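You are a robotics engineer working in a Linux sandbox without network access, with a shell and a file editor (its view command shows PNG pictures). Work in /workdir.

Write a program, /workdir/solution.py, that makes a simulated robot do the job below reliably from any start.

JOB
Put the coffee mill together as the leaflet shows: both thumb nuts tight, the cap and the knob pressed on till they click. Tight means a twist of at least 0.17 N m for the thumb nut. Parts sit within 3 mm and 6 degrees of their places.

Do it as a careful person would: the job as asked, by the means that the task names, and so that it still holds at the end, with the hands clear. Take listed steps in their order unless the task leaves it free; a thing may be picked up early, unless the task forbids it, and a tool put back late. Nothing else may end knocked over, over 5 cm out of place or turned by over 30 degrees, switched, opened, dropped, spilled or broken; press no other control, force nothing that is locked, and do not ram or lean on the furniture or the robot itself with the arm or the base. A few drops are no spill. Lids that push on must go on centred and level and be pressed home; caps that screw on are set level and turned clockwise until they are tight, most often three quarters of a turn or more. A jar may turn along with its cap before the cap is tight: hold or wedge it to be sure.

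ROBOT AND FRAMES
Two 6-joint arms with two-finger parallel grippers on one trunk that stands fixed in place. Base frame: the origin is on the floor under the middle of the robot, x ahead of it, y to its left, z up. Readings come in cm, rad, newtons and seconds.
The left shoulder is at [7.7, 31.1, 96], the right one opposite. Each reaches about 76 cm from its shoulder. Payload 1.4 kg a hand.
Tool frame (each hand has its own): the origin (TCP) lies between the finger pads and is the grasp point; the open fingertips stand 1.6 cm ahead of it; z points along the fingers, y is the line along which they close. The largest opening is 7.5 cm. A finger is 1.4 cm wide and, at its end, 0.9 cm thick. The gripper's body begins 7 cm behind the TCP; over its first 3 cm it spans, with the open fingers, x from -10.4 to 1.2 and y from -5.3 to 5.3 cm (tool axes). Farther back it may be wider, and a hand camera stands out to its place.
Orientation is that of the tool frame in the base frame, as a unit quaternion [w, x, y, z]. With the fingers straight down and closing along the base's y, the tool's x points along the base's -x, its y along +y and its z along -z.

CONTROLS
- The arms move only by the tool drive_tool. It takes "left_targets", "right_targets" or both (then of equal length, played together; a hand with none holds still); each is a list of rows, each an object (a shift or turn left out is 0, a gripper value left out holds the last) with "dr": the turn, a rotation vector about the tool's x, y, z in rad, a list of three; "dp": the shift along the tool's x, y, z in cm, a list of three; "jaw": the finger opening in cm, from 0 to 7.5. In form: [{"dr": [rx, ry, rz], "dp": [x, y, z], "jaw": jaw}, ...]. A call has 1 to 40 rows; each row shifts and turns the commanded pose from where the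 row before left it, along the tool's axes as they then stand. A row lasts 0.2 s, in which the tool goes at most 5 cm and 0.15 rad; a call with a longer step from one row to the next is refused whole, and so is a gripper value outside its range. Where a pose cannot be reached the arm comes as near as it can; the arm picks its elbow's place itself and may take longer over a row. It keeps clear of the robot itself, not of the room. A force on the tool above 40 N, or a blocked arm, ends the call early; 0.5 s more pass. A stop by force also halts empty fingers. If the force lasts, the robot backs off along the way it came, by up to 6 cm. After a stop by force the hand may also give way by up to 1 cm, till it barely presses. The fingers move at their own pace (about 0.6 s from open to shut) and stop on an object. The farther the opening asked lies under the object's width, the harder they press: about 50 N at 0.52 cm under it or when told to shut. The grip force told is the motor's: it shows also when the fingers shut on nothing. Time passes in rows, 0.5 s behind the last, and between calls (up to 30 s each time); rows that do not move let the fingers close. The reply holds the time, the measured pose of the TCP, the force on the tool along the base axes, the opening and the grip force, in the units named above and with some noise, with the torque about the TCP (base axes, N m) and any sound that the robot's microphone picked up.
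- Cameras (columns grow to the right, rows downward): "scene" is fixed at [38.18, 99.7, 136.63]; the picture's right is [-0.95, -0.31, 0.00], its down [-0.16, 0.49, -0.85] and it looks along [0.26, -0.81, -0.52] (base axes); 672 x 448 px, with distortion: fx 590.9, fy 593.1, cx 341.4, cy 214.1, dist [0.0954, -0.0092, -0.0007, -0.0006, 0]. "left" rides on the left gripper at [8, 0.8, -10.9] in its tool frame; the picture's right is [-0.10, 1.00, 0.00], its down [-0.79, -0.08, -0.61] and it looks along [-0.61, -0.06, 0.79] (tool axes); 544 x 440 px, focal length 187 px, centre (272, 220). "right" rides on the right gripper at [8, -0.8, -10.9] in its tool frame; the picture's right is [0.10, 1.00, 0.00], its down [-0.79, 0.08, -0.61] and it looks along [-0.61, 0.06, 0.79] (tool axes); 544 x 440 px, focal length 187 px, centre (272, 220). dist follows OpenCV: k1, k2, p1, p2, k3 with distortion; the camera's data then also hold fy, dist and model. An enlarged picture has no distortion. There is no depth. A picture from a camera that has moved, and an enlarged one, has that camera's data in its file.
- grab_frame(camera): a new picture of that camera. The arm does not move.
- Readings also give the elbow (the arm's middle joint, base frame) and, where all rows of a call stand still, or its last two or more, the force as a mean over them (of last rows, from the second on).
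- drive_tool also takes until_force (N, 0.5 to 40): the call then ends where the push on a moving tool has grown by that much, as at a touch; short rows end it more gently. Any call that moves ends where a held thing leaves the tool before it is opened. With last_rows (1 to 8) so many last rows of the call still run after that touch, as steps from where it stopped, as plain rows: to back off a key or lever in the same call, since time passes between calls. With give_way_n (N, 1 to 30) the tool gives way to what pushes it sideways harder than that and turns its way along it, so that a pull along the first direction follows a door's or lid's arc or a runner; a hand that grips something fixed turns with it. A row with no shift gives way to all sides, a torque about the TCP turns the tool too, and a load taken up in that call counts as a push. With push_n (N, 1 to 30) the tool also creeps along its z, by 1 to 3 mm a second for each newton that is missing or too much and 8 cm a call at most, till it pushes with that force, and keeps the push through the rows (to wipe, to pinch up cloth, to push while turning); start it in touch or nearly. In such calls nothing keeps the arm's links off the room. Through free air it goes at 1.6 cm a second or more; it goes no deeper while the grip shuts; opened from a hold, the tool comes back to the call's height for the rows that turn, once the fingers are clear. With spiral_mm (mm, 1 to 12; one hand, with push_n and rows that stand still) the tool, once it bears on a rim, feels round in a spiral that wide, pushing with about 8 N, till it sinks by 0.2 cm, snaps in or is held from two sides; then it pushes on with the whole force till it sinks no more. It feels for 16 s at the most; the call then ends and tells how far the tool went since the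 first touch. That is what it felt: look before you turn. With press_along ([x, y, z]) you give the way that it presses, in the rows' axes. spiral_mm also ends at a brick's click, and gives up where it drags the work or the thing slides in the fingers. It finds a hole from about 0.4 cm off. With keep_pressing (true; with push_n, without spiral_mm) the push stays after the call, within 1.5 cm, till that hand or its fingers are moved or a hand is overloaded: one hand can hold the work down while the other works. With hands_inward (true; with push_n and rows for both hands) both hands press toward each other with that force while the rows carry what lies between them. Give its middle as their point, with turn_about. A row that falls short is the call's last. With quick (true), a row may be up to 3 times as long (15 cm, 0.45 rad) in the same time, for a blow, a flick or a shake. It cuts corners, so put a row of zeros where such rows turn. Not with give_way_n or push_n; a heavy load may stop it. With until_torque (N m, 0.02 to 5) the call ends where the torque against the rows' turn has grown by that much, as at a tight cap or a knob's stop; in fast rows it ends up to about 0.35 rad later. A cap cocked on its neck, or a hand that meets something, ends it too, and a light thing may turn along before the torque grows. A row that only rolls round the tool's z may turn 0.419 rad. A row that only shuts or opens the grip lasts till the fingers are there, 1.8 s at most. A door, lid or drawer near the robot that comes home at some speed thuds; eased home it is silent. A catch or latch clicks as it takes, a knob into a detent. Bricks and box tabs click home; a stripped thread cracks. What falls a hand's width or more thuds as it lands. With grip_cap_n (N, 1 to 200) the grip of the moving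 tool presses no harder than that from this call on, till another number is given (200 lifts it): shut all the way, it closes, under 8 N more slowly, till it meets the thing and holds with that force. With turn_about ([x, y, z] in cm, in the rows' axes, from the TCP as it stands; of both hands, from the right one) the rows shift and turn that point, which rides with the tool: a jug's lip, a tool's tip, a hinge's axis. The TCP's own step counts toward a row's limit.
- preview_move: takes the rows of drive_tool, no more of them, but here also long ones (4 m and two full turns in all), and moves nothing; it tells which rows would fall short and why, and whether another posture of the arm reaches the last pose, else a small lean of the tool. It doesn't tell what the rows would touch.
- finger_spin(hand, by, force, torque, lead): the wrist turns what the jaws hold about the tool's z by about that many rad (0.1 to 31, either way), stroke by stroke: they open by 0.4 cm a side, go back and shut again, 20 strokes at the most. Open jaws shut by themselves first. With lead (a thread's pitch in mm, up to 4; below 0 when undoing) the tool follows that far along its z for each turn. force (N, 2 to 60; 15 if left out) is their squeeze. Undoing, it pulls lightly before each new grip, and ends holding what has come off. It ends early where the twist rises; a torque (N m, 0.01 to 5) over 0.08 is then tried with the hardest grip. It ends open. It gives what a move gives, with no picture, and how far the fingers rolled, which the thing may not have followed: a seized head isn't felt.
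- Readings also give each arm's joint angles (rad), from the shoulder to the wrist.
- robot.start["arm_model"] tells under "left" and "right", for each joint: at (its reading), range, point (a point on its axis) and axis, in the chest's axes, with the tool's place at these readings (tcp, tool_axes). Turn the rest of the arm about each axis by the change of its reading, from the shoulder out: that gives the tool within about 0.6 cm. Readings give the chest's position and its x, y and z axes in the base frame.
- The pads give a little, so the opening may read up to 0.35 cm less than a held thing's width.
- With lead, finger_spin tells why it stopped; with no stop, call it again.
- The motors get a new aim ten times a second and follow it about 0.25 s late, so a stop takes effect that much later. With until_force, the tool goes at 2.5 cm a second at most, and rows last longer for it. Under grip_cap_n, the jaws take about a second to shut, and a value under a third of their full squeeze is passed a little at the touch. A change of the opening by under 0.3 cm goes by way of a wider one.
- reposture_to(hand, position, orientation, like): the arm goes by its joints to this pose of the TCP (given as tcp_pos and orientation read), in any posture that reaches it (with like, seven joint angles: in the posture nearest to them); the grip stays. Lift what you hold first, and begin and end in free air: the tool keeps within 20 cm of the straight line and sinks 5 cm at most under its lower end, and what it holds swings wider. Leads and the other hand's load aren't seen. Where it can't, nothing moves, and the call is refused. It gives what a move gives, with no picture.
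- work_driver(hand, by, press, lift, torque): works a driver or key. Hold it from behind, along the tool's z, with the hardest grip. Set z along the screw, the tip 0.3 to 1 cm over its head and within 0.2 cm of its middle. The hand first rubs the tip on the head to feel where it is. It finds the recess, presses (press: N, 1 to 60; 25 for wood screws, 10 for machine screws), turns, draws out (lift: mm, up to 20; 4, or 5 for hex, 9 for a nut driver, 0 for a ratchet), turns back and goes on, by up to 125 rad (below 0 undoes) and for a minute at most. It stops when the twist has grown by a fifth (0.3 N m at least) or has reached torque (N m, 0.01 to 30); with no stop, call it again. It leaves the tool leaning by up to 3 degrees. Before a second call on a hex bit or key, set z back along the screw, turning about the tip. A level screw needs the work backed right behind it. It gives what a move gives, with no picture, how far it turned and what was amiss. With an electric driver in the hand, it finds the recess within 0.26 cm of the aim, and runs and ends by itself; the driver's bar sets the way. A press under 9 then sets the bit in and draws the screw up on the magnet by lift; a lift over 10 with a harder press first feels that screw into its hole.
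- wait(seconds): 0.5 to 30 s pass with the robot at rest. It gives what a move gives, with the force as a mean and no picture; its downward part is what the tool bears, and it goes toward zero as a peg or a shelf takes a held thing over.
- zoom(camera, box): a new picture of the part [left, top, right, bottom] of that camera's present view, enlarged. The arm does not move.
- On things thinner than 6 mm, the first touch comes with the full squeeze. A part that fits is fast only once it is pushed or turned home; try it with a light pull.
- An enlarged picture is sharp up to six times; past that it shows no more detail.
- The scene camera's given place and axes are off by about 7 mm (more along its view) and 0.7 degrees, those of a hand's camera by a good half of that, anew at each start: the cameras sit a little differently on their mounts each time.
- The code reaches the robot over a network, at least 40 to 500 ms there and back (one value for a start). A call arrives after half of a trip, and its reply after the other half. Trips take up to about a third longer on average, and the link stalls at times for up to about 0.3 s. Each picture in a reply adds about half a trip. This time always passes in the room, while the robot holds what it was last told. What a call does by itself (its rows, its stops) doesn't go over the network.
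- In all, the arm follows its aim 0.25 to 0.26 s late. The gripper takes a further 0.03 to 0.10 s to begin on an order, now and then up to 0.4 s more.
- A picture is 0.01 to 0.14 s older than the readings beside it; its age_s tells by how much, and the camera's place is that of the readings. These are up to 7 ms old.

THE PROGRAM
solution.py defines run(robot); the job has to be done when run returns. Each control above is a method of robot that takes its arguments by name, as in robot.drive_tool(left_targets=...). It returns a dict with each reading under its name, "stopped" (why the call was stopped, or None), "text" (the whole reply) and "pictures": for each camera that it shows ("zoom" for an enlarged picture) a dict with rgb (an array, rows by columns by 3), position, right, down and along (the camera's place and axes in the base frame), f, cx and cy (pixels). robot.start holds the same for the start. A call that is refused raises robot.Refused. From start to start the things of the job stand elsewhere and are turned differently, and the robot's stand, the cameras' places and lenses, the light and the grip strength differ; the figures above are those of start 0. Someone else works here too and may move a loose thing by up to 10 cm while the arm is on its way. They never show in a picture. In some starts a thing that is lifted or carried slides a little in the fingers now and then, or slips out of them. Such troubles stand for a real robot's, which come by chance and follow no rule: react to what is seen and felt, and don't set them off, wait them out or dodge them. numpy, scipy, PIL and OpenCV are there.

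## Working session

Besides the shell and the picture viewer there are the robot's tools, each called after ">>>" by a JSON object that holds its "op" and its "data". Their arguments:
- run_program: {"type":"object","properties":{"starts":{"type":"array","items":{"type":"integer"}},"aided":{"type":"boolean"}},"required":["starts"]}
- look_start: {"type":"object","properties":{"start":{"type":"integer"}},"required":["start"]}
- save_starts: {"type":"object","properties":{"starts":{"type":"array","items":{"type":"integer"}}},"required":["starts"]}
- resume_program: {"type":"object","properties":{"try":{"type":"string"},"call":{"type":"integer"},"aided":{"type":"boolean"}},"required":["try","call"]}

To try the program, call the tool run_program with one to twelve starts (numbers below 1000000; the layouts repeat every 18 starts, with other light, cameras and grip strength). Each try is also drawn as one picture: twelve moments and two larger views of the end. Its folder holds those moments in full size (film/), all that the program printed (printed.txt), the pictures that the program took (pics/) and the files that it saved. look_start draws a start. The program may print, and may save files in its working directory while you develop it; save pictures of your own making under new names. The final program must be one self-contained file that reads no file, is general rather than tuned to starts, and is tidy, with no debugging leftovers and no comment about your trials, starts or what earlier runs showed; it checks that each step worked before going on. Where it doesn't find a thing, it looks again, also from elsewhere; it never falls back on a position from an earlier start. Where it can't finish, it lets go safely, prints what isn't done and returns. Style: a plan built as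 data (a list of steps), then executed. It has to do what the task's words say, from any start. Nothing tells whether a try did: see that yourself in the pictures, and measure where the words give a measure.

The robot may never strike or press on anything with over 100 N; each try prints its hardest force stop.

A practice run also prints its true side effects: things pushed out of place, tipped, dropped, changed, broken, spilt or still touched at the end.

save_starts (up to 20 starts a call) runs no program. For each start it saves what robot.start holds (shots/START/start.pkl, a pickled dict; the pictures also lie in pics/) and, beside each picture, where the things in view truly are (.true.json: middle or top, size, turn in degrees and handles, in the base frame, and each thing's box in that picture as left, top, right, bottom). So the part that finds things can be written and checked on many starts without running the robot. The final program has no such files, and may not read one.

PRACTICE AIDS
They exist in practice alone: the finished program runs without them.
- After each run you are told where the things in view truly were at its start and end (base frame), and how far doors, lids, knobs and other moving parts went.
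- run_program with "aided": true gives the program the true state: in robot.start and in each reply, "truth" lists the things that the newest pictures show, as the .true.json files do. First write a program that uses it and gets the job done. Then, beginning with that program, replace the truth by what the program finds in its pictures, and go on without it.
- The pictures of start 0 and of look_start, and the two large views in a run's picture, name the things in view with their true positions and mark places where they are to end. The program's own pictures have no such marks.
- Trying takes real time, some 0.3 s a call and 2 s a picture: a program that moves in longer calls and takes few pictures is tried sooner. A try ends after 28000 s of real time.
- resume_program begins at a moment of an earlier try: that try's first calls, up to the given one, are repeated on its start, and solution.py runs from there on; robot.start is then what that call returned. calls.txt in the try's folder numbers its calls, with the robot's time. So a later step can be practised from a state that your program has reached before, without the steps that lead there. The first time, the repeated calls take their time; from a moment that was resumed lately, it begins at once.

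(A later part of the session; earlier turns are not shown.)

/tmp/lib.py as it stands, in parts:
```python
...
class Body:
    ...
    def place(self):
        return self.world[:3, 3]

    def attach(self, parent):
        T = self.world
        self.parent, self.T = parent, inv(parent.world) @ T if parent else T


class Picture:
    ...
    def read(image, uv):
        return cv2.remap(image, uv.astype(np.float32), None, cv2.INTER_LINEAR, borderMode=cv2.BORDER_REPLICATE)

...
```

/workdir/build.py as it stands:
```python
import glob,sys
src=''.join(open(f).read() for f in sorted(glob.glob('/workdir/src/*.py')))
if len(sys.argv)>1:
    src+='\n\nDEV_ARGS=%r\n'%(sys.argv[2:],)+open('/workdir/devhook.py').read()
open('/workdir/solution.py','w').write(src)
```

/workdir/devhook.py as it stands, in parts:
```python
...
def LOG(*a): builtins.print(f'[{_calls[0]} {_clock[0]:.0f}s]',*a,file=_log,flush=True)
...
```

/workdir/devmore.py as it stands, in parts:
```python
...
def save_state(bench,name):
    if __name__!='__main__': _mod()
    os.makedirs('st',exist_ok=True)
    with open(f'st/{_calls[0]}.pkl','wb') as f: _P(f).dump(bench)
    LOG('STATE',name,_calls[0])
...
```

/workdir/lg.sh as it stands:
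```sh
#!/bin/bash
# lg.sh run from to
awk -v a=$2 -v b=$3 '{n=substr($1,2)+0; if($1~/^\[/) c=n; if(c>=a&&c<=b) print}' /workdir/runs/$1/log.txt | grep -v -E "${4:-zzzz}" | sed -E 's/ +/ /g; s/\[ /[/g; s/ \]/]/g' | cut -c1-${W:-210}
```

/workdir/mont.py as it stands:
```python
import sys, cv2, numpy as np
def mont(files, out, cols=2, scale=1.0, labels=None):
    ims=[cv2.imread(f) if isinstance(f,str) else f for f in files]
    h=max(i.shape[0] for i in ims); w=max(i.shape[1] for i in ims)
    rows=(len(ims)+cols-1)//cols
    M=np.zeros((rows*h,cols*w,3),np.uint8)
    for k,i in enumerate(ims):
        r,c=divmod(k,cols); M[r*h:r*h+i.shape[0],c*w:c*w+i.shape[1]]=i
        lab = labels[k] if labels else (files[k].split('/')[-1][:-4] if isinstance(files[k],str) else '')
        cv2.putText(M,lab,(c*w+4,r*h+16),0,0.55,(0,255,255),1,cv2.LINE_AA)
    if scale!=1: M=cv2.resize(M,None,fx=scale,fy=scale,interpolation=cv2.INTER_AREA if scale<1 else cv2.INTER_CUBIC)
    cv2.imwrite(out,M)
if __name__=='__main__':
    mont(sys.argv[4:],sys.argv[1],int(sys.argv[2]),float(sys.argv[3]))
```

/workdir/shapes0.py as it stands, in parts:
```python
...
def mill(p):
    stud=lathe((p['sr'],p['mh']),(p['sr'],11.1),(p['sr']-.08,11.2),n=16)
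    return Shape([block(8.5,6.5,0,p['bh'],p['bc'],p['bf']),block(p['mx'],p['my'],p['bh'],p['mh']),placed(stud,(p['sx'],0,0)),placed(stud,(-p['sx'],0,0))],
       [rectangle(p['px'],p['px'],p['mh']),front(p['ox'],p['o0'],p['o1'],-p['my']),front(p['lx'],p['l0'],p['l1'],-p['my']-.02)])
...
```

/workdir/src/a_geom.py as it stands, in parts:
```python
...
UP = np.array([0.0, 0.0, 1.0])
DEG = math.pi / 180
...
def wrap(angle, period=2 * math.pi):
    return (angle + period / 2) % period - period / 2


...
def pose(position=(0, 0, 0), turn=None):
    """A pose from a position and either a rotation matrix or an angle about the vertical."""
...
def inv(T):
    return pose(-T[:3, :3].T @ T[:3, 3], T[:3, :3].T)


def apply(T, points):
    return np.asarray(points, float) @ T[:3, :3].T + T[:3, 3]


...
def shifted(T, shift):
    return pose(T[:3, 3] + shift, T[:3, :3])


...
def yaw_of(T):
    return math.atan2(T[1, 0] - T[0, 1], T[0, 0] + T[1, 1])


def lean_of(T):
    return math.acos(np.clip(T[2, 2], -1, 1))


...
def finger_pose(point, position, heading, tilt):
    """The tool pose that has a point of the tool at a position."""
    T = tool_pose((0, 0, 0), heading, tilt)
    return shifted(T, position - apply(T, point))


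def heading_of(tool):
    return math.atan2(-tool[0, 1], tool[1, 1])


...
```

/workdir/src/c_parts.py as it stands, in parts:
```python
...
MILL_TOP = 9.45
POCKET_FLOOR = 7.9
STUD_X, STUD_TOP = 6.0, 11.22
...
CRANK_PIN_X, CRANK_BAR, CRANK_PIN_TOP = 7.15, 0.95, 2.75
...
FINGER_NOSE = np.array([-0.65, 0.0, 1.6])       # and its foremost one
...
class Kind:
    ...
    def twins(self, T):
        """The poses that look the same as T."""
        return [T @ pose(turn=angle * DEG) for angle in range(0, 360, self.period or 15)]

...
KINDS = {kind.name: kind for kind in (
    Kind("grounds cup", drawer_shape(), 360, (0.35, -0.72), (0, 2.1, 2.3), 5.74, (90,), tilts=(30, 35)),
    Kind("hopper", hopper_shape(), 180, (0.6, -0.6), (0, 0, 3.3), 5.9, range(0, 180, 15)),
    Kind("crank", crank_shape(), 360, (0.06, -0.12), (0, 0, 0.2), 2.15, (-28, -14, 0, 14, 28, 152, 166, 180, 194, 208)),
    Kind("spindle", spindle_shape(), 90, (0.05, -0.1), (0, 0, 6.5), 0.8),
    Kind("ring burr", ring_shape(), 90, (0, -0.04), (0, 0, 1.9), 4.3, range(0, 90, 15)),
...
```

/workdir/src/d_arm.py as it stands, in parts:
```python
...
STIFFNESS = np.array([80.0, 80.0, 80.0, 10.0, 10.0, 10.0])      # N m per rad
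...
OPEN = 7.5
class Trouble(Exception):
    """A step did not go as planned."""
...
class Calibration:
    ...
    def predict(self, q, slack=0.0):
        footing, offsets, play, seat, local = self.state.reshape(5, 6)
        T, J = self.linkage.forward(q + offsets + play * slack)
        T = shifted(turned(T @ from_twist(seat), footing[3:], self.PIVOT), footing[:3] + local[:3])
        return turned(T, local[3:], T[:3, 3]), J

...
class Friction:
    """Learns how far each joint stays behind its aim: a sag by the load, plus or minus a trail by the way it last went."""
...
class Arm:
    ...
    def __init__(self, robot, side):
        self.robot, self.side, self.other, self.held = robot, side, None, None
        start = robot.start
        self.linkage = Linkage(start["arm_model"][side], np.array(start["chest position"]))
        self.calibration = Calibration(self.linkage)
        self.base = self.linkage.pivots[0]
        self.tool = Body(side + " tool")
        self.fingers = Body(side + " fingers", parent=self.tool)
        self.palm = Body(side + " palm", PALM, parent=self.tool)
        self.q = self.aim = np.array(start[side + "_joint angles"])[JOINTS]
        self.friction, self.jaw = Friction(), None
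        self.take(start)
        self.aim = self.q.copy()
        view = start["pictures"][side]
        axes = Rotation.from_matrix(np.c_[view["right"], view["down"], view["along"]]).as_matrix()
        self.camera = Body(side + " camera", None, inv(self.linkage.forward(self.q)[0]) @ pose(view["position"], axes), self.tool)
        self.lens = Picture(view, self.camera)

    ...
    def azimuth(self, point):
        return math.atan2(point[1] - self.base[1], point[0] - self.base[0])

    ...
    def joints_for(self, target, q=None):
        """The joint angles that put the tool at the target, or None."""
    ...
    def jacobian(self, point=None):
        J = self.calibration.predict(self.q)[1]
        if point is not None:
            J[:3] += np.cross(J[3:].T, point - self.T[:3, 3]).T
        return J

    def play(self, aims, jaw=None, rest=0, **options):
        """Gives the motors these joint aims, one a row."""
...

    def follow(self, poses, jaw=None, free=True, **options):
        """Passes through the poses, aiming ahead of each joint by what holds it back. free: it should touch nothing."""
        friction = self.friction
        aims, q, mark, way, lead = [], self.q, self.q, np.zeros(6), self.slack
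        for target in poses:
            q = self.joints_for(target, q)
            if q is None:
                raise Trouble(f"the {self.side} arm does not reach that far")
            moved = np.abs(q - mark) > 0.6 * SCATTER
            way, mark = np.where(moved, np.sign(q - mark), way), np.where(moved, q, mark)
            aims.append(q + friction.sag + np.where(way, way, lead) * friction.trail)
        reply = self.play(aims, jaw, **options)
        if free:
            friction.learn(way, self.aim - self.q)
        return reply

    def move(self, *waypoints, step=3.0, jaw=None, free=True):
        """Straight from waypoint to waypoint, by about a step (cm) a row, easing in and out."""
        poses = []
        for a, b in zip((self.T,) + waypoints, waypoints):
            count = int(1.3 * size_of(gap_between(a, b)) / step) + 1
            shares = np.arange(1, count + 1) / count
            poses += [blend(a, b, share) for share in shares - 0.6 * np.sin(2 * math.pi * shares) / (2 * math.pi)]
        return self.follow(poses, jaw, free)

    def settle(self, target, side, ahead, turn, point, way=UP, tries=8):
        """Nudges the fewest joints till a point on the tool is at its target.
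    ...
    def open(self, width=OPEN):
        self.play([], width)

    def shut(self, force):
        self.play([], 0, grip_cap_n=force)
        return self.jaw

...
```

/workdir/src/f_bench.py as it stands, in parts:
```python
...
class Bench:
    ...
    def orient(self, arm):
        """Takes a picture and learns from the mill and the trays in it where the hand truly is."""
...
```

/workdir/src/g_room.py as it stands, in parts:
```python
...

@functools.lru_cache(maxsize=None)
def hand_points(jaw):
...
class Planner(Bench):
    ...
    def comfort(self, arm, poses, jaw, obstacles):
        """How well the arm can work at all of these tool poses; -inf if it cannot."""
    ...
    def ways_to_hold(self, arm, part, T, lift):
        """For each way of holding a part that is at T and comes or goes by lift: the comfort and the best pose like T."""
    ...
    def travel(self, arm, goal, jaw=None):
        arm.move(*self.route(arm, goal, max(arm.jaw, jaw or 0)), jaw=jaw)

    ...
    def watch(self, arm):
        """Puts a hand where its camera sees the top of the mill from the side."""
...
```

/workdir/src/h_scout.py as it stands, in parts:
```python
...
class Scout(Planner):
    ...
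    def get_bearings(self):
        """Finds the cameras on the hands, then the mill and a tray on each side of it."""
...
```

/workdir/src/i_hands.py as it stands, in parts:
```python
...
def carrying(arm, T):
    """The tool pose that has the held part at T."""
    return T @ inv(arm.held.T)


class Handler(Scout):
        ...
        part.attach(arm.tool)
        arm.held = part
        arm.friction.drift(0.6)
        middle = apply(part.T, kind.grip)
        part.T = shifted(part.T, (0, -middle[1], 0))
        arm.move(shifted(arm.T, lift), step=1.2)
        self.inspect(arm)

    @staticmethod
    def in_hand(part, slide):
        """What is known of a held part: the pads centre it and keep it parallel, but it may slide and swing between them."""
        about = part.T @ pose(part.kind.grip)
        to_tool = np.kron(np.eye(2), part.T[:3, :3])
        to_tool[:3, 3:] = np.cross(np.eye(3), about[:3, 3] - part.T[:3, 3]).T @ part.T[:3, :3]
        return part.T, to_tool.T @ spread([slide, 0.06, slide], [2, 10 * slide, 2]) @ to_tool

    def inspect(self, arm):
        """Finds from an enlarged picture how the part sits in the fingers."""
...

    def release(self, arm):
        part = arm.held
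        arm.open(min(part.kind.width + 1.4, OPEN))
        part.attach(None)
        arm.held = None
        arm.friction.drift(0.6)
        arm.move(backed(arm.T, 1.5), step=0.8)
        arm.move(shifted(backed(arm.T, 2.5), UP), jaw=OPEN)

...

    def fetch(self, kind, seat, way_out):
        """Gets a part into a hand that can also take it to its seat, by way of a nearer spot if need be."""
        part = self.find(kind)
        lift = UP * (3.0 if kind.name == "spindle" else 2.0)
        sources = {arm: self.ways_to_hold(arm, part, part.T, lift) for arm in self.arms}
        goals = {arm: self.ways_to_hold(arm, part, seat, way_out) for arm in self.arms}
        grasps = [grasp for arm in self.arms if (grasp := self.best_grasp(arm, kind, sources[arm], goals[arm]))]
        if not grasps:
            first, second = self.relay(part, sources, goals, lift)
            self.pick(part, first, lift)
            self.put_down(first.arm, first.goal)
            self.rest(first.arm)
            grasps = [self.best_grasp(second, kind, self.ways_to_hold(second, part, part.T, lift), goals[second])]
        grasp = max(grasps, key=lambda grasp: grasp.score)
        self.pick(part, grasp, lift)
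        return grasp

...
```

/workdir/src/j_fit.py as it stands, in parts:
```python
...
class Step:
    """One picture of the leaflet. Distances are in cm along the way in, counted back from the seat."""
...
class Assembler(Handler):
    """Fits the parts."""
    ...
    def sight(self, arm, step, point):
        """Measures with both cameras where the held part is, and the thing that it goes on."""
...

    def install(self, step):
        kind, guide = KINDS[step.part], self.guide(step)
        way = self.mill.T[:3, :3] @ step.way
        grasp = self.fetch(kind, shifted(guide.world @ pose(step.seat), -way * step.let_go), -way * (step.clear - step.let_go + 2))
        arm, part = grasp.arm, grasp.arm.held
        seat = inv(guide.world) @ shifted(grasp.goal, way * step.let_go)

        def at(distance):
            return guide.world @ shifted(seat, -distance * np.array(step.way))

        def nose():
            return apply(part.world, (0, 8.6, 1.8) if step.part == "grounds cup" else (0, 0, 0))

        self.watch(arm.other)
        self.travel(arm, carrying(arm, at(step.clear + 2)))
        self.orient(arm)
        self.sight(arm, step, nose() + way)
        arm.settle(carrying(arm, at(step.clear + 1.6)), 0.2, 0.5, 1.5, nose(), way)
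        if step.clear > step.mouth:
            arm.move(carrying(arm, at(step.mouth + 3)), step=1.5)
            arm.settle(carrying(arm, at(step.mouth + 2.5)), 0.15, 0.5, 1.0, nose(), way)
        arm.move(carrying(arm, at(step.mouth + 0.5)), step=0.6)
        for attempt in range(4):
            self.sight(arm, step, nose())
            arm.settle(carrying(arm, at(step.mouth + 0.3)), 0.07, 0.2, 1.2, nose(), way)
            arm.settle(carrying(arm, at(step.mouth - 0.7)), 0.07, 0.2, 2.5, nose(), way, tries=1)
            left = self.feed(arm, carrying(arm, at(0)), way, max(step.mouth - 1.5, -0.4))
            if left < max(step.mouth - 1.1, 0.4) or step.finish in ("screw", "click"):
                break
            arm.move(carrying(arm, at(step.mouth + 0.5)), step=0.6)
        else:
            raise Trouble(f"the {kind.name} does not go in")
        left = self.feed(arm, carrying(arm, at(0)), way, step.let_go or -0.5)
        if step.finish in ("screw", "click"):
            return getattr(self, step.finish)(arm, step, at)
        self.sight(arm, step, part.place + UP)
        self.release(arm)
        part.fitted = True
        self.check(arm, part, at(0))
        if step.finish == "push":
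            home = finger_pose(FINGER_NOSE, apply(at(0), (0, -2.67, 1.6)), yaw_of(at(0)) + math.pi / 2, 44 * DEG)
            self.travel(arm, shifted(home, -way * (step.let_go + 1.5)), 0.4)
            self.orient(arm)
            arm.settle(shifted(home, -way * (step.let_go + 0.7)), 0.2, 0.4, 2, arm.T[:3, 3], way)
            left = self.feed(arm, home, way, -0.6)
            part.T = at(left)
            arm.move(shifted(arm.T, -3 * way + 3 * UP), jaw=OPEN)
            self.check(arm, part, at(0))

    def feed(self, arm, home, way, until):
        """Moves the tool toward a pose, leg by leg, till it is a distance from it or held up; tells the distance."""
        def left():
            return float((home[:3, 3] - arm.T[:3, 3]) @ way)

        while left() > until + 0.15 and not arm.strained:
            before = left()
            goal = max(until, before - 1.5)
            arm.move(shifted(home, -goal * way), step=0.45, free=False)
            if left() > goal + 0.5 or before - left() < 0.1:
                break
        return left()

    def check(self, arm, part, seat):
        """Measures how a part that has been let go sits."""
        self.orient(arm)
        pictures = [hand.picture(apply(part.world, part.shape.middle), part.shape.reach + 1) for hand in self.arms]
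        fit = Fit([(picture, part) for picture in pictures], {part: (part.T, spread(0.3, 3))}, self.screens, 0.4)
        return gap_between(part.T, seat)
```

```bash
cd /workdir && W=170 ./lg.sh 013_start3 30 300 "play|learn|route|examine|find|sight"; tail -1 runs/013_start3/log.txt; W=190 ./lg.sh 013_start14 45 66 "learn"
```

```text
[30 60s] STATE grounds cup 30
[30 60s] === STEP grounds cup
[30 60s] pick grounds cup left score 2.00 tilt 35 heads [5.89 1.86]
[36 89s] settle True 1 [-0.18 0.03 0.03 -0.16 0.03 0.06]
[39 91s] inspect 0.5646051425434189 inhand [0.04 0. 0.13 -1.26 -0.06 -90.27]
[48 104s] settle True 1 [-0.14 0.15 0.08 0.02 -0.05 0.1]
[59 113s] settle True 7 [-0.16 -0.03 -0.03 -0.42 0.79 -0.49]
[60 114s] settle False 1 [0.07 -0.03 -0.1 1.42 0.61 0.82]
[61 115s] feed 7.05 [-0.03 -12.56 1.39 -0.02 0.07 -0.01]
[63 118s] feed 5.05 [-0.22 -10.67 1.51 0.36 1.81 -0.14]
[72 123s] CHECK grounds cup 0.6 [-0.06 -10.76 1.17 0.25 -2.2 0.21]
[75 132s] settle True 1 [0.11 -0.01 0.03 0.31 0.7 0.08]
[79 138s] feed 0.16 None
[83 139s] CHECK grounds cup 0.68 [0.02 -5.62 1.41 -0.1 0.53 0.25]
[83 139s] STATE spindle 83
[83 139s] === STEP spindle
[83 139s] pick spindle left score 2.61 tilt 35 heads [-0.29 1.86]
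[89 150s] settle True 1 [0.14 -0.11 -0.04 0.24 -0.6 -0.08]
[92 153s] inspect 0.736231515042491 inhand [0.37 0.01 0.19 2.12 -0.43 0.23]
[98 160s] settle True 1 [-0.14 0. -0.14 0.42 1.01 0.36]
[102 163s] settle True 3 [-0.05 0.07 0.12 -0.05 -0.2 -0.25]
[107 167s] settle True 1 [-0.05 -0.01 0.02 -0.34 0.07 0.04]
[108 168s] settle True 1 [-0.03 -0.02 -0.05 -0.4 -0.59 -0.42]
[109 169s] feed 0.24 [0.04 0.07 6.44 0.05 -0.04 90.03]
[111 171s] feed -0.13 [0.09 0.03 6.08 0.11 -0.18 89.94]
[120 175s] CHECK spindle 0.77 [0. 0.07 6.11 0.12 -0.02 89.5]
[120 175s] STATE cone burr 120
[120 175s] === STEP cone burr
[120 175s] pick cone burr left score 2.61 tilt 40 heads [-9.44 -13.64]
[127 189s] settle True 2 [0.13 0.07 -0.01 -0.27 -0.32 -0.02]
[130 192s] inspect 0.7976924333709271 inhand [0.17 -0.01 0.01 -0.14 0.22 -74.53]
[135 197s] settle True 0 [-0.02 -0.1 -0.17 -0.28 -0.33 -0.29]
[139 199s] settle True 0 [0.03 -0.01 -0.11 0.13 -0.15 -0.69]
[140 201s] settle False 1 [-0.1 0.08 -0.25 -0.27 -0.62 -0.54]
[141 202s] feed 10.35 [0.12 -0. 18.62 0.15 -0.07 0.03]
[149 215s] feed -0.12 [0.27 0.01 8.15 0. -0.26 -0.14]
[158 219s] CHECK cone burr 0.75 [-0.01 0.08 8.36 -2.01 2.29 -2.21]
[158 219s] STATE ring burr 158
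[158 219s] === STEP ring burr
[158 219s] pick ring burr left score 1.60 tilt 45 heads [-8.61 -13.14]
[163 230s] settle True 0 [-0.01 0.07 -0.13 -0.29 0.11 0.18]
[166 234s] inspect 0.7663621220916302 inhand [-0.12 0. -0.1 1.77 0.45 -75.37]
[171 238s] settle True 0 [0.02 0.08 0.19 -0.45 -0.86 0.18]
[174 244s] settle True 2 [-0.01 0.04 -0.01 -0.13 -0.26 0.01]
[185 252s] settle True 7 [0.06 0.02 0.05 0.52 -0.39 0.57]
[186 253s] settle False 1 [-0.19 0.16 -0.74 0.43 0.23 1.01]
[187 255s] feed 1.50 [0.34 0.53 9.43 -1.27 -1.51 -0.01]
[193 259s] settle True 2 [-0. 0.02 -0.13 -0.08 -0.29 -0.52]
[194 260s] settle False 1 [0.04 0.06 -0.42 -0.34 -0.62 -0.46]
[195 261s] feed 0.18 [-0.09 0.04 8.08 0.11 0.28 0.16]
[197 263s] feed -0.14 [-0.06 0.1 7.77 0. -0.08 0.08]
[206 268s] CHECK ring burr 0.25 [0.19 0.73 8.05 -0.4 -4.12 3.17]
[206 268s] STATE coil spring 206
[206 268s] === STEP coil spring
[206 268s] pick coil spring left score 1.46 tilt 30 heads [15. -29.72]
[213 281s] settle True 2 [0.07 -0.1 0.04 0.04 -0.14 -0.17]
[216 284s] inspect 0.626507489791073 inhand [0.25 0.04 0.07 2.3 -2.37 -0.13]
[222 291s] settle True 1 [-0.05 -0.07 -0.25 -0.32 -1.09 -0.23]
[230 297s] settle True 4 [-0.01 0.06 -0.17 0.62 0.52 -0.15]
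[231 298s] settle False 1 [-0.01 0.01 -0.44 0.25 0.05 0.31]
[232 299s] feed 6.48 [0.09 0.09 18.33 0.34 -0.05 57.85]
[234 303s] feed 4.59 [0.09 0.44 16.46 -0.06 -1.28 57.46]
[243 307s] CHECK coil spring 0.23 [0.02 0.34 15.83 0.2 0.35 56.91]
[243 307s] STATE hopper 243
[243 307s] === STEP hopper
[243 307s] pick hopper right score 1.50 tilt 50 heads [48.49 46.86]
[248 317s] settle True 0 [0.12 0.12 -0.12 0.05 -0.32 -0.06]
[251 320s] inspect 0.7147177971030574 inhand [0.32 0. -0.02 3.68 -1.53 -135.64]
[260 334s] settle True 1 [0.02 -0.02 0.48 0.17 -0.1 -0.52]
[263 338s] settle True 2 [0.11 -0.04 0.17 0.16 -0.35 -0.06]
[272 344s] settle True 5 [-0.02 -0.02 -0.03 0.19 0.84 -0.5]
[273 345s] settle False 1 [0.03 -0.15 -0.35 0.33 0.53 -0.53]
[274 347s] feed 0.21 [0.12 -0.01 9.66 -0.18 0.05 0.32]
[275 348s] feed 0.05 [0.02 0.07 9.51 -0.01 -0.25 0.19]
[284 353s] CHECK hopper 0.16 [-0.61 0.49 9.97 0.6 -1.81 -3.94]
[284 353s] cpu 110.092884039
[284 353s] cpu 110.092884039
[45 101s] sight {'mill': [0.81, 0.69, 0.76], 'grounds cup': [0.63, 0.68, 0.6]} inhand [0.25 0. -0.24 1.09 0.26 -90.21] part [-0.7 -16.76 1.21 -0.26 1.09 -0.19] guide [0. 0. 0. 0. 0. 0.]
[46 104s] play left 1 at [38.88 9.11 79.46] lag [0.25 0.95 -0.74 0.27 0.36 0.3] sag [0.26 0.2 -0.4 -0.41 0.47 0.23] F [-0.8 1.1 -0.6] jaw 5.7
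[46 104s] settle True 1 [0.05 -0.02 -0.06 0.09 0.12 -0.06]
[47 105s] play left 3 at [39.88 8.9 79.38] lag [-0.65 0.56 -0.32 0.11 -0.66 -0.72] sag [0.26 0.2 -0.4 -0.41 0.47 0.23] F [-0.4 -0.2 -0.8] jaw 5.7
[50 105s] sight {'mill': [0.78, 0.64, 0.77], 'grounds cup': [0.65, 0.69, 0.63]} inhand [0.24 0. -0.23 0.16 -0.22 -90.32] part [0.26 -14.84 1.29 0.22 0.16 -0.28] guide [0. 0. 0. 0. 0. 0.]
[51 107s] play left 1 at [40.16 9.03 79.28] lag [-0.37 0.33 -0.27 -0.43 -0.26 -0.41] sag [0.09 0.15 -0.33 -0.55 0.35 0.08] F [-0.8 0.9 -0.3] jaw 5.7
[52 108s] play left 1 at [40.47 8.98 79.44] lag [-0.33 0.2 0.23 -0.77 0.29 -0.41] sag [0.09 0.15 -0.33 -0.55 0.35 0.08] F [-1.1 0.4 0.2] jaw 5.7
[53 109s] play left 1 at [40.27 9.03 79.41] lag [0.09 0.32 0.09 0.56 0.14 -0.29] sag [0.09 0.15 -0.33 -0.55 0.35 0.08] F [1.5 -0.5 -1.4] jaw 5.7
[53 109s] settle True 3 [-0.04 0. -0.02 -0.52 0.23 0.05]
[54 110s] play left 1 at [40.78 9.08 79.43] lag [-1.08 0.2 0.35 -1.51 -1.4 -0.64] sag [0.09 0.15 -0.33 -0.55 0.35 0.08] F [-5.4 -0.6 3.9] jaw 5.7
[54 110s] settle False 1 [0.48 0.15 0.03 1.12 -0.41 1.36]
[54 110s] feed 8.36 [-0. -13.89 1.38 -1.13 0.39 -1.36]
[55 111s] play left 2 at [39.96 9.18 79.33] lag [0.26 -0.7 0.32 0.57 0.2 0.41] sag [0.09 0.15 -0.33 -0.55 0.35 0.08] F [1.8 -0.7 -0.9] jaw 5.7
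[58 111s] sight {'mill': [0.79, 0.68, 0.77], 'grounds cup': [0.65, 0.7, 0.63]} inhand [0.25 0.01 -0.23 -0.43 -0.54 -90.14] part [-0.23 -14.63 1.21 0.54 -0.42 0.27] guide [0. 0. 0. 0. 0. 0.]
[59 112s] play left 1 at [40.03 8.88 79.33] lag [0.04 -0.71 0.27 -0.31 -0.56 0.14] sag [0.07 0.14 -0.4 -0.53 0.3 0.08] F [0.7 0.1 -0.8] jaw 5.7
[60 113s] play left 1 at [40.06 8.84 79.3] lag [-0.31 -0.77 0.29 -0.1 -0.16 -0.31] sag [0.07 0.14 -0.4 -0.53 0.3 0.08] F [0.5 -0.4 -0.8] jaw 5.7
[61 114s] play left 1 at [40.15 8.96 79.34] lag [-0.46 -0.7 0.22 0.02 -0.15 -0.14] sag [0.07 0.14 -0.4 -0.53 0.3 0.08] F [1.1 -1.5 -0.3] jaw 5.7
[62 115s] play left 1 at [40.19 9.02 79.35] lag [-0.54 -0.69 0.23 0.02 -0.2 -0.26] sag [0.07 0.14 -0.4 -0.53 0.3 0.08] F [0. -0.5 -0.9] jaw 5.7
[62 115s] settle True 4 [0.02 0.05 -0.04 0.27 0.88 0.03]
[63 116s] play left 1 at [40.96 9.36 79.41] lag [-0.92 -0.75 0.44 -1.21 -0.92 -0.13] sag [0.07 0.14 -0.4 -0.53 0.3 0.08] F [-2.6 -1.2 2.] jaw 5.7
[63 116s] settle False 1 [0.3 -0.02 -0.02 2.05 0.18 1.89]
[63 116s] feed 8.20 [-0.23 -13.69 1.33 -2.04 -0.22 -1.89]
[64 117s] play left 3 at [40.23 8.97 79.56] lag [0.35 -0.55 -0.51 1.02 0.57 0.4] sag [0.07 0.14 -0.4 -0.53 0.3 0.08] F [-0.5 0.4 -1.1] jaw 5.7
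```

```bash
cd /workdir && export OMP_NUM_THREADS=1; W=170 ./lg.sh 013_start3 224 238 "learn" | sed 's/sag [^F]*//'; W=170 ./lg.sh 013_start3 140 152 "learn" | sed 's/sag [^F]*//'; python mont.py v/a.png 1 0.7 $(ls runs/013_start3/ov/*sight* | awk -F/ '$4>"0104"' | sed -n '1p;4p;11p;12p')
```

```text
[226 293s] sight {'mill': [0.75, 0.49], 'coil spring': [0.56, 0.63, 0.44], 'spindle': [0.7, 0.75, 0.65]} inhand [0.16 0.06 0.13 -0.85 -0.39 1.22] part [0.03 0.02 20.64 -0
[227 294s] play left 1 at [52.16 9.4 96.45] lag [0.11 1.11 0.25 -0.19 -0.52 -0.24] F [0.3 -0.7 0.3] jaw 1.58
[228 295s] play left 1 at [52.18 9.44 95.78] lag [0.18 0.66 0.19 -0.15 -0.32 -0.23] F [0.1 0.7 0.2] jaw 1.58
[229 296s] play left 1 at [52.2 9.45 95.82] lag [0.23 -1.15 0.39 -0.3 -0.29 0.3] F [0.6 0.1 -0.4] jaw 1.58
[230 297s] play left 1 at [52.17 9.35 96.36] lag [0.16 -0.94 0.41 -0.28 -0.39 -0.44] F [3.7 0. 0.1] jaw 1.58
[230 297s] settle True 4 [-0.01 0.06 -0.17 0.62 0.52 -0.15]
[231 298s] play left 1 at [52.19 9.39 95.64] lag [0.18 1.37 -0.06 0.16 -0.28 -0.49] F [-2.2 0.8 -0.3] jaw 1.58
[231 298s] settle False 1 [-0.01 0.01 -0.44 0.25 0.05 0.31]
[232 299s] play left 4 at [52.3 9.39 94.28] lag [0.05 0.47 0.85 -0.54 -0.13 -0.11] F [-1.1 -0.2 0.1] jaw 1.58
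[232 299s] feed 6.48 [0.09 0.09 18.33 0.34 -0.05 57.85]
[233 301s] play left 5 at [52.32 9.42 92.84] lag [-0.08 0.31 0.89 -0.6 -0.39 -0.45] F [0.2 -0.1 0.7] jaw 1.58
[234 303s] play left 5 at [52.6 9.42 92.39] lag [0.16 1.27 1.84 -1.15 -0.48 -0.15] F [0.2 1. 6.1] jaw 1.58
[234 303s] feed 4.59 [0.09 0.44 16.46 -0.06 -1.28 57.46]
[237 303s] sight {'mill': [0.75, 0.83, 0.75], 'coil spring': [0.38, 0.56, 0.57], 'spindle': [0.71, 0.83, 0.66]} inhand [0.12 0.04 0.14 -1.92 1.24 1.12] part [0.07 0.39 16
[238 305s] play left 0 at [52.48 9.51 91.75] lag [0.15 0.65 1.61 -1.13 -0.48 -0.03] F [0.4 -0.5 0.8] jaw 3.08
[140 201s] play left 1 at [52. 9.27 97.55] lag [-0.15 1.04 0.14 0.05 -0.31 -0.17] F [0.1 0.3 -0.6] jaw 1.59
[140 201s] settle False 1 [-0.1 0.08 -0.25 -0.27 -0.62 -0.54]
[141 202s] play left 4 at [51.81 9.27 96.64] lag [-0.26 -0.76 0.84 -0.87 -0.41 -0.2] F [2. -0.9 1.] jaw 1.59
[141 202s] feed 10.35 [0.12 -0. 18.62 0.15 -0.07 0.03]
[142 204s] play left 5 at [51.89 9.27 95.07] lag [-0.17 0.52 0.84 -0.7 -0.22 0.05] F [-0.2 -0.9 0.8] jaw 1.59
[143 206s] play left 5 at [51.84 9.29 93.46] lag [-0.21 0.63 0.59 -0.56 0.24 0.37] F [0.2 -0.2 0.9] jaw 1.59
[144 207s] play left 5 at [51.74 9.31 91.91] lag [-0.26 0.95 0.18 -0.34 0.06 0.27] F [0.5 -0.5 0.7] jaw 1.59
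[145 209s] play left 5 at [51.75 9.27 90.4] lag [-0.24 0.76 0.72 -0.95 -0.31 0.28] F [-0.5 0.1 0.1] jaw 1.59
[146 211s] play left 5 at [51.72 9.3 88.95] lag [-0.21 0.98 0.42 -0.71 -0.3 0.18] F [0.7 -0.3 0.7] jaw 1.59
[147 212s] play left 5 at [51.75 9.27 87.44] lag [-0.22 0.83 0.56 -0.74 -0.28 -0.03] F [0.8 0.9 0.2] jaw 1.59
[148 214s] play left 5 at [51.87 9.31 86.18] lag [-0.17 1.02 0.74 -0.85 -0.27 0.04] F [-1.3 0. 1.7] jaw 1.59
[149 215s] play left 2 at [51.82 9.13 86.17] lag [-0.07 1.18 0.8 -0.94 -0.31 0.44] F [-1.4 0.7 5.2] jaw 1.59
[149 215s] feed -0.12 [0.27 0.01 8.15 0. -0.26 -0.14]
[152 215s] sight {'mill': [0.73, 0.61, 0.73], 'cone burr': [0.63, 0.74, 0.83], 'spindle': [0.83, 0.61]} inhand [0.24 -0. -0.02 0.19 -0.28 -73.33] part [0.06 0.07 8.3 0.33
```

View /workdir/v/a.png

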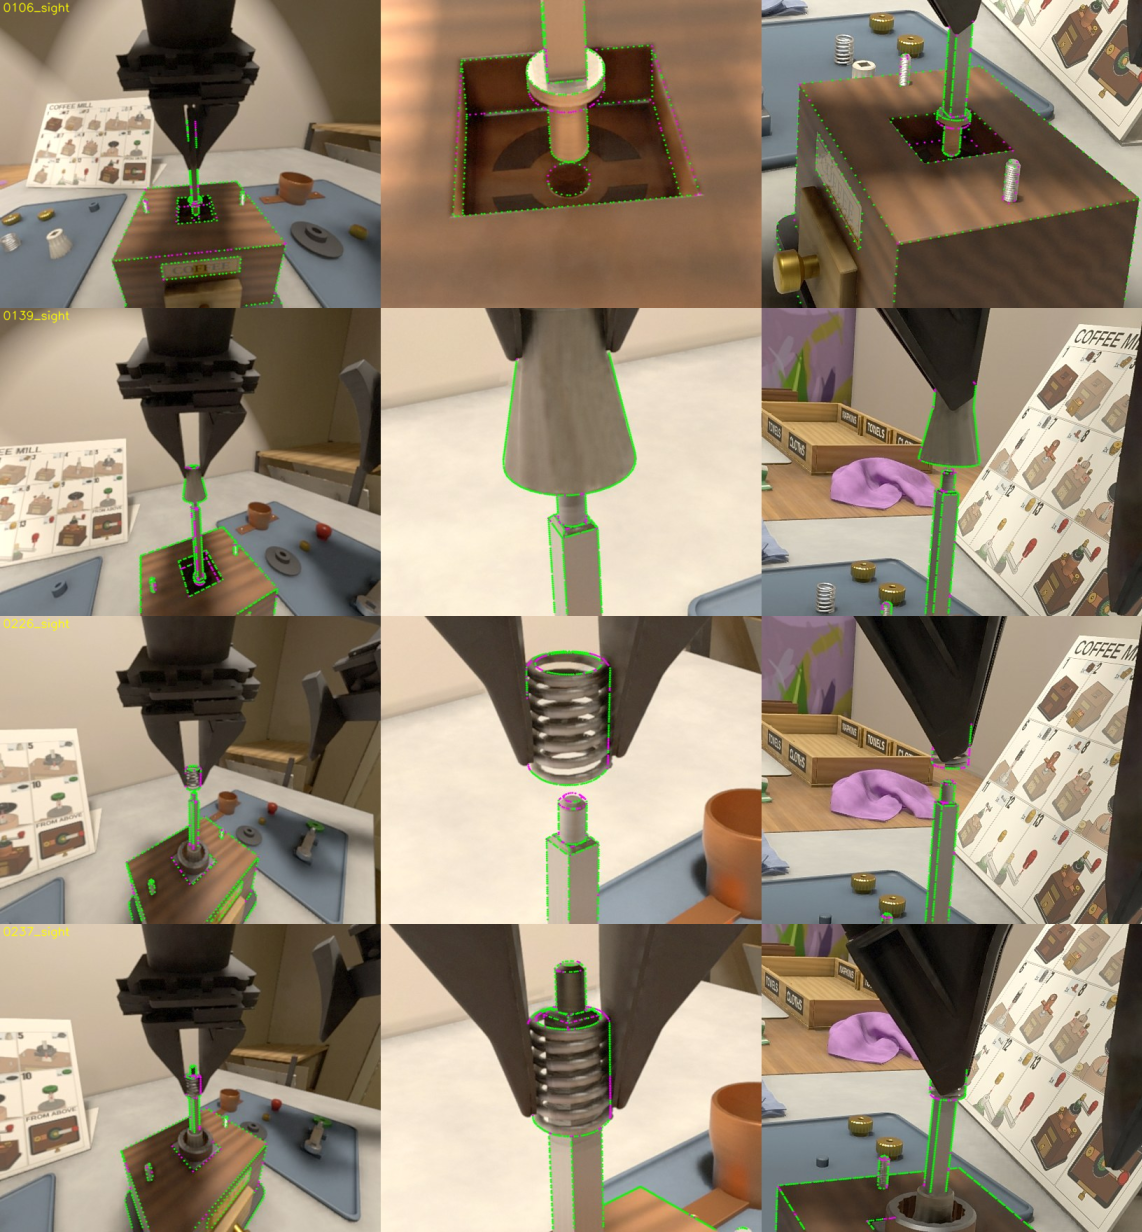

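```bash
cd /workdir && python - <<'E'
p='src/d_arm.py'; s=open(p).read()
s=s.replace('''    def follow(self, poses, jaw=None, free=True, **options):
        """Passes through the poses, aiming ahead of each joint by what holds it back. free: it should touch nothing."""''','''    def follow(self, poses, jaw=None, free=True, push=None, **options):
        """Passes through the poses, aiming ahead of each joint by what holds it back.

        free: it should touch nothing; push: a force (N, base axes) that the fingertips are to exert on the way.
        """''')
s=s.replace('''            aims.append(q + friction.sag + np.where(way, way, lead) * friction.trail)
        reply = self.play(aims, jaw, **options)
''','''            aims.append(q + friction.sag + np.where(way, way, lead) * friction.trail + self.give(q, push))
        reply = self.play(aims, jaw, **options)
        self.shortfall = q - self.q
''')
s=s.replace('''    def move(self, *waypoints''','''    def give(self, q, force):
        """How far the soft joints give way when the fingertips exert a force."""
        if force is None:
            return 0.0
        T, J = self.calibration.predict(q)
        return J.T @ np.r_[force, np.cross(T[:3, :3] @ (0, 0, 1.0), force)] / 100 / STIFFNESS

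    def twist(self, point):
        """The torque (N m) about the vertical through a point that the joints' shortfall in the last move stands for."""
        return float(np.linalg.solve(self.jacobian(point).T, STIFFNESS * self.shortfall)[5])

    def relax(self):
        """Stops pushing."""
        self.play([self.q + self.friction.sag])

    def move(self, *waypoints''')
s=s.replace("self.sag, self.jaw","XX").replace("self.friction, self.jaw = Friction(), None","self.friction, self.jaw, self.shortfall = Friction(), None, np.zeros(6)")
open(p,'w').write(s)

p='src/i_hands.py'; s=open(p).read()
s=s.replace('''        arm.open(min(part.kind.width + 1.4, OPEN))
        part.attach(None)
''','''        part.attach(None)
        arm.relax()
        arm.open(min(part.kind.width + gap, OPEN))
''').replace("def release(self, arm):","def release(self, arm, gap=1.4):")
s=s.replace('''    def fetch(self, kind, seat, way_out):''','''    def fetch(self, kind, ways_at_seat):''').replace("goals = {arm: self.ways_to_hold(arm, part, seat, way_out) for arm in self.arms}","goals = {arm: ways_at_seat(arm, part) for arm in self.arms}")
open(p,'w').write(s)

p='src/g_room.py'; s=open(p).read()
s=s.replace('''    @staticmethod
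    def best_grasp(''','''    def stroke(self, arm, part, seat, tilt):
        """The widest range of headings, from high to low, through which a hand can turn a part about the vertical."""
        hold, obstacles, middle = part.kind.hold(0, tilt), self.obstacles(part), arm.azimuth(seat)
        best, run = [], []
        for heading in middle + np.arange(66, -67, -6) * DEG:
            tool = pose(seat, heading) @ hold
            fits = self.comfort(arm, [tool, shifted(tool, 1.5 * UP)], part.kind.width + TURNING_GAP + 0.2, obstacles) > -1.6
            run = run + [heading] if fits else []
            best = max(best, run, key=len)
        return (best[0], best[-1]) if best else (middle, middle)

    def ways_to_turn(self, arm, part, seat, lift):
        """Like ways_to_hold, for a part that is to be screwed on: a wide stroke counts as comfort."""
        ways = {}
        for tilt in part.kind.tilts:
            high, low = self.stroke(arm, part, seat, tilt)
            start = pose(seat, high - 6 * DEG)
            if high - low > 35 * DEG and arm.joints_for(shifted(start @ part.kind.hold(0, tilt), lift)) is not None:
                ways[0, tilt] = 2 * min(high - low, 100 * DEG), start
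        return ways

    @staticmethod
    def best_grasp(''')
s=s.replace('''@functools.lru_cache(maxsize=None)''','''TURNING_GAP = 0.8       # how much wider than a nut the fingers open to swing back round it


@functools.lru_cache(maxsize=None)''')
open(p,'w').write(s)

p='src/j_fit.py'; s=open(p).read()
a=s.index("    def install(self"); b=s.index("    def feed(self")
s=s[:a]+'''    def install(self, step):
        kind, guide = KINDS[step.part], self.guide(step)
        way = self.mill.T[:3, :3] @ step.way
        last = shifted(guide.world @ pose(step.seat), -way * step.let_go)
        way_out = -way * (step.clear - step.let_go + 2)
        if step.finish == "screw":
            grasp = self.fetch(kind, lambda arm, part: self.ways_to_turn(arm, part, last[:3, 3], way_out))
        else:
            grasp = self.fetch(kind, lambda arm, part: self.ways_to_hold(arm, part, last, way_out))
        arm, part = grasp.arm, grasp.arm.held
        seat = inv(guide.world) @ shifted(grasp.goal, way * step.let_go)

        def at(distance):
            return guide.world @ shifted(seat, -distance * np.array(step.way))

        def nose():
            return apply(part.world, (0, 8.6, 1.8) if step.part == "grounds cup" else (0, 0, 0))

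        self.watch(arm.other)
        self.travel(arm, carrying(arm, at(step.clear + 2)))
        self.orient(arm)
        self.sight(arm, step, nose() + way)
        arm.settle(carrying(arm, at(step.clear + 1.6)), 0.2, 0.5, 1.5, nose(), way)
        if step.clear > step.mouth:
            arm.move(carrying(arm, at(step.mouth + 3)), step=1.5)
            arm.settle(carrying(arm, at(step.mouth + 2.5)), 0.15, 0.5, 1.0, nose(), way)
        arm.move(carrying(arm, at(step.mouth + 0.6)), step=0.6)
        for attempt in range(4):
            self.sight(arm, step, nose())
            arm.settle(carrying(arm, at(step.mouth + 0.4)), 0.07, 0.25, 1.0, nose(), way)
            if step.finish == "push":
                arm.move(carrying(arm, at(step.mouth - 0.7)), step=0.3, free=False)
            else:
                arm.settle(carrying(arm, at(step.mouth - 0.6)), 0.07, 0.2, 2.0, nose(), way, tries=1)
            if step.finish in ("screw", "click"):
                getattr(self, step.finish)(arm, step, at)
                break
            left = self.feed(arm, carrying(arm, at(0)), way, max(step.mouth - 1.5, -0.4))
            if left < max(step.mouth - 1.1, 0.4):
                self.feed(arm, carrying(arm, at(0)), way, step.let_go or -0.5)
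                self.sight(arm, step, part.place + UP)
                break
            arm.move(carrying(arm, at(step.mouth + 0.6)), step=0.6)
        else:
            raise Trouble(f"the {kind.name} does not go in")
        self.release(arm, TURNING_GAP if step.finish == "screw" else 1.4)
        part.fitted = True
        self.check(arm, part, at(0))
        if step.finish == "push":
            home = finger_pose(FINGER_NOSE, apply(at(0), (0, -2.67, 1.6)), yaw_of(at(0)) + math.pi / 2, 44 * DEG)
            out = (at(0)[:3, 3] - part.place) @ way
            self.travel(arm, shifted(home, -way * (out + 1.5)), 0.4)
            self.orient(arm)
            arm.settle(shifted(home, -way * (out + 0.7)), 0.2, 0.4, 2, arm.T[:3, 3], way)
            left = self.feed(arm, home, way, -0.6)
            part.T = at(left)
            arm.move(shifted(arm.T, -3 * way + 3 * UP), jaw=OPEN)
            self.check(arm, part, at(0))

    def screw(self, arm, step, at):
        part, axis = arm.held, at(0)[:3, 3]
        tilt = round((math.pi - lean_of(carrying(arm, at(0)))) / DEG / 5) * 5
        high, low = self.stroke(arm, part, axis, tilt)
        hold = inv(part.T)
        hold = pose(turn=-heading_of(hold)) @ hold

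        def swing(end, rate, push=None):
            height, start = part.place[2], heading_of(arm.T)
            headings = np.linspace(start, end, int(abs(end - start) / rate) + 2)[1:]
            arm.follow([pose((*axis[:2], height), heading) @ hold for heading in headings], free=push is None, push=push)

        LOG('stroke', tilt, high / DEG, low / DEG)
        arm.follow([carrying(arm, pose((*axis[:2], part.place[2]), yaw_of(part.world)))], free=False, push=-3 * UP)
        arm.shut(12)
        for stroke in range(25):
            LOG('z', part.place[2] - axis[2])
            swing(low, 0.12, -2 * UP)
            LOG('stroke', stroke, 'z', part.place[2] - axis[2], 'twist', arm.twist(axis), arm.torque, arm.force, 'xy', (part.place - axis)[:2])
            if arm.twist(axis) < -0.13:
                break
            height = part.place[2]
            arm.relax()
            arm.open(part.kind.width + TURNING_GAP)
            swing(high, 0.14)
            arm.settle(pose((*axis[:2], height), heading_of(arm.T)) @ hold, 0.15, 0.12, 2, part.place)
            arm.shut(12)
        self.sight(arm, step, part.place)
        save_state(self, 'nut down')

    def click(self, arm, step, at):
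        part = arm.held
        for force in (3, 6, 9, 12, 15, 18, 21, 24, 28, 32):
            reply = arm.follow([carrying(arm, shifted(at(0), (part.place - at(0)[:3, 3]) * UP))], free=False, push=-force * UP)
            LOG('press', force, part.place - at(0)[:3, 3], arm.force)
            if "click" in reply["text"]:
                break
        arm.relax()
        self.sight(arm, step, part.place)

'''+s[b:]
open(p,'w').write(s)
E
cat > src/z_run.py <<'E'


PLAN = [
    Step("grounds cup", "mill", (0, -5.5, 1.4), clear=8.6, mouth=8.6, finish="push", let_go=3.9, way=(0, 1, 0)),
    Step("spindle", "mill", (0, 0, 6.1), clear=3.4, mouth=1.8),
    Step("cone burr", "spindle", (0, 0, 2.12), clear=11.7, mouth=11.7),
    Step("ring burr", "mill", (0, 0, POCKET_FLOOR), clear=12.1, mouth=1.55),
    Step("coil spring", "spindle", (0, 0, 5.7), clear=8.1, mouth=8.1),
    Step("hopper", "mill", (0, 0, MILL_TOP), clear=10.6, mouth=1.8),
    Step("thumb nut", "mill", (-STUD_X, 0, 9.79), clear=1.43, mouth=1.43, finish="screw"),
    Step("thumb nut", "mill", (STUD_X, 0, 9.79), clear=1.43, mouth=1.43, finish="screw"),
    Step("hopper cover", "spindle", (0, 0, 8.25), clear=5.55, mouth=5.55),
    Step("setting ring", "spindle", (0, 0, 10.35), clear=3.45, mouth=3.45),
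    Step("crank", "spindle", (0, 0, 11.55), clear=2.25, mouth=2.25),
    Step("spindle cap", "spindle", (0, 0, 12.85), clear=0.95, mouth=0.95, finish="click"),
    Step("crank knob", "crank", (CRANK_PIN_X, 0, CRANK_BAR), clear=1.8, mouth=1.8, finish="click"),
]


def run(robot):
    bench = Assembler(robot)
    bench.get_bearings()
    for step in PLAN:
        bench.install(step)
E
python - <<'E'
p='/workdir/src/j_fit.py'; s=open(p).read()
s=s.replace('''        part.fitted = True
        self.check(arm, part, at(0))
''','''        part.fitted = True
        self.check(arm, part, at(0))
        if kind.name == "spindle":
            part.T = min(kind.twins(part.T), key=lambda T: abs(wrap(yaw_of(T) - yaw_of(self.mill.T))))
''')
open(p,'w').write(s)
E
python build.py dev
```

```text
(no output)
```

>>> {"op": "run_program", "data": {"starts": [3,14]}}

```text
start 3: the program ran to its end; ended at 415 s after 330 calls; force stops 0; side effects: mill nut0 is still touched; picture: runs/014_start3/film.png
truly, at the start (base frame, cm): coffee mill middle [53.0, 9.3, 79.6], turned -89.0 degrees; grounds cup middle [45.9, 43.7, 76.6], turned -85.0 degrees; mill spindle middle [65.4, 31.9, 81.4], turned -85.0 degrees; cone burr middle [55.9, 31.1, 76.3], turned -85.0 degrees; coil spring middle [57.1, 40.2, 75.7], turned -85.0 degrees; ring burr middle [46.0, 30.2, 76.0], turned -85.0 degrees; bean hopper middle [64.4, -13.8, 77.2], turned -87.0 degrees; hopper cover middle [54.2, -9.2, 75.5], turned -87.0 degrees; setting ring middle [44.9, -25.9, 75.1], turned -87.0 degrees; mill crank middle [44.5, -16.2, 76.8], turned -87.0 degrees; thumb nut middle [63.0, 47.3, 75.3], turned -85.0 degrees; thumb nut middle [63.6, 40.8, 75.3], turned -85.0 degrees; spindle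 cap middle [54.5, -16.7, 75.3], turned -87.0 degrees; crank knob middle [54.8, -23.7, 76.3], turned -87.0 degrees; crank tray middle [54.5, -16.2, 74.9], turned -87.0 degrees; duster middle [47.4, 62.4, 74.7]
truly, at the end (base frame, cm): coffee mill middle [53.0, 9.3, 79.6], turned -89.0 degrees; grounds cup middle [50.4, 9.2, 77.5], turned -89.0 degrees; mill spindle middle [53.0, 9.3, 87.0], turned -86.0 degrees; bean hopper middle [53.0, 9.2, 86.2], turned -88.0 degrees; hopper cover middle [54.2, -9.2, 75.5], turned -87.0 degrees; setting ring middle [44.9, -25.9, 75.1], turned -87.0 degrees; mill crank middle [44.5, -16.2, 76.8], turned -87.0 degrees; thumb nut middle [62.6, 47.2, 76.6], turned -85.0 degrees; thumb nut middle [52.8, 15.3, 85.3], turned 174.0 degrees; crank knob middle [54.8, -23.7, 76.3], turned -87.0 degrees; burr tray middle [53.8, 37.9, 75.1], turned -85.0 degrees; duster middle [47.4, 62.4, 74.7]; mill leaflet middle [85.5, 40.8, 87.3], turned -98.0 degrees; crank tray middle [54.5, -16.2, 74.9], turned -87.0 degrees; purple cloth middle [78.7, 85.5, 75.3]
ne 1279, in route
    raise Trouble(f"the {arm.side} hand finds no free way")
<run_path>.Trouble: the left hand finds no free way

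start 14: the program ran to its end; ended at 424 s after 345 calls; force stops 0; side effects: mill nut1 is still touched; picture: runs/014_start14/film.png
truly, at the start (base frame, cm): coffee mill middle [52.6, 8.5, 79.6], turned -91.0 degrees; grounds cup middle [47.4, 41.7, 76.6], turned -94.0 degrees; mill spindle middle [64.8, 27.0, 81.4], turned -94.0 degrees; cone burr middle [55.4, 27.6, 76.3], turned -94.0 degrees; coil spring middle [58.0, 36.4, 75.7], turned -94.0 degrees; ring burr middle [45.4, 28.3, 76.0], turned -94.0 degrees; bean hopper middle [66.7, -22.3, 77.2], turned -106.0 degrees; hopper cover middle [58.5, -14.7, 75.5], turned -106.0 degrees; setting ring middle [44.3, -27.4, 75.1], turned -106.0 degrees; mill crank middle [47.1, -18.1, 76.8], turned -106.0 degrees; thumb nut middle [64.9, 42.5, 75.3], turned -94.0 degrees; thumb nut middle [64.4, 36.0, 75.3], turned -94.0 degrees; spindle cap middle [56.4, -21.9, 75.3], turned -106.0 degrees; crank knob middle [54.4, -28.6, 76.3], turned -106.0 degrees; duster middle [47.4, 57.4, 74.7]; burr tray middle [54.3, 34.7, 75.1], turned -94.0 degrees
truly, at the end (base frame, cm): coffee mill middle [52.6, 8.5, 79.6], turned -91.0 degrees; grounds cup middle [50.1, 8.5, 77.5], turned -91.0 degrees; mill spindle middle [52.6, 8.5, 87.0], turned -95.0 degrees; bean hopper middle [52.7, 8.4, 86.2], turned -91.0 degrees; hopper cover middle [58.5, -14.7, 75.5], turned -106.0 degrees; setting ring middle [44.3, -27.4, 75.1], turned -106.0 degrees; mill crank middle [47.1, -18.1, 76.8], turned -106.0 degrees; thumb nut middle [52.7, 14.5, 85.2], turned 75.0 degrees; thumb nut middle [64.2, 36.0, 76.9], turned -94.0 degrees; spindle cap middle [56.4, -21.9, 75.3], turned -106.0 degrees; crank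 knob middle [54.4, -28.6, 76.3], turned -106.0 degrees; burr tray middle [54.3, 34.7, 75.1], turned -94.0 degrees; mill leaflet middle [85.5, 40.6, 87.3], turned -87.0 degrees; duster middle [47.4, 57.4, 74.7]; crank tray middle [56.5, -21.4, 74.9], turned -106.0 degrees
ne 1279, in route
    raise Trouble(f"the {arm.side} hand finds no free way")
<run_path>.Trouble: the left hand finds no free way
```

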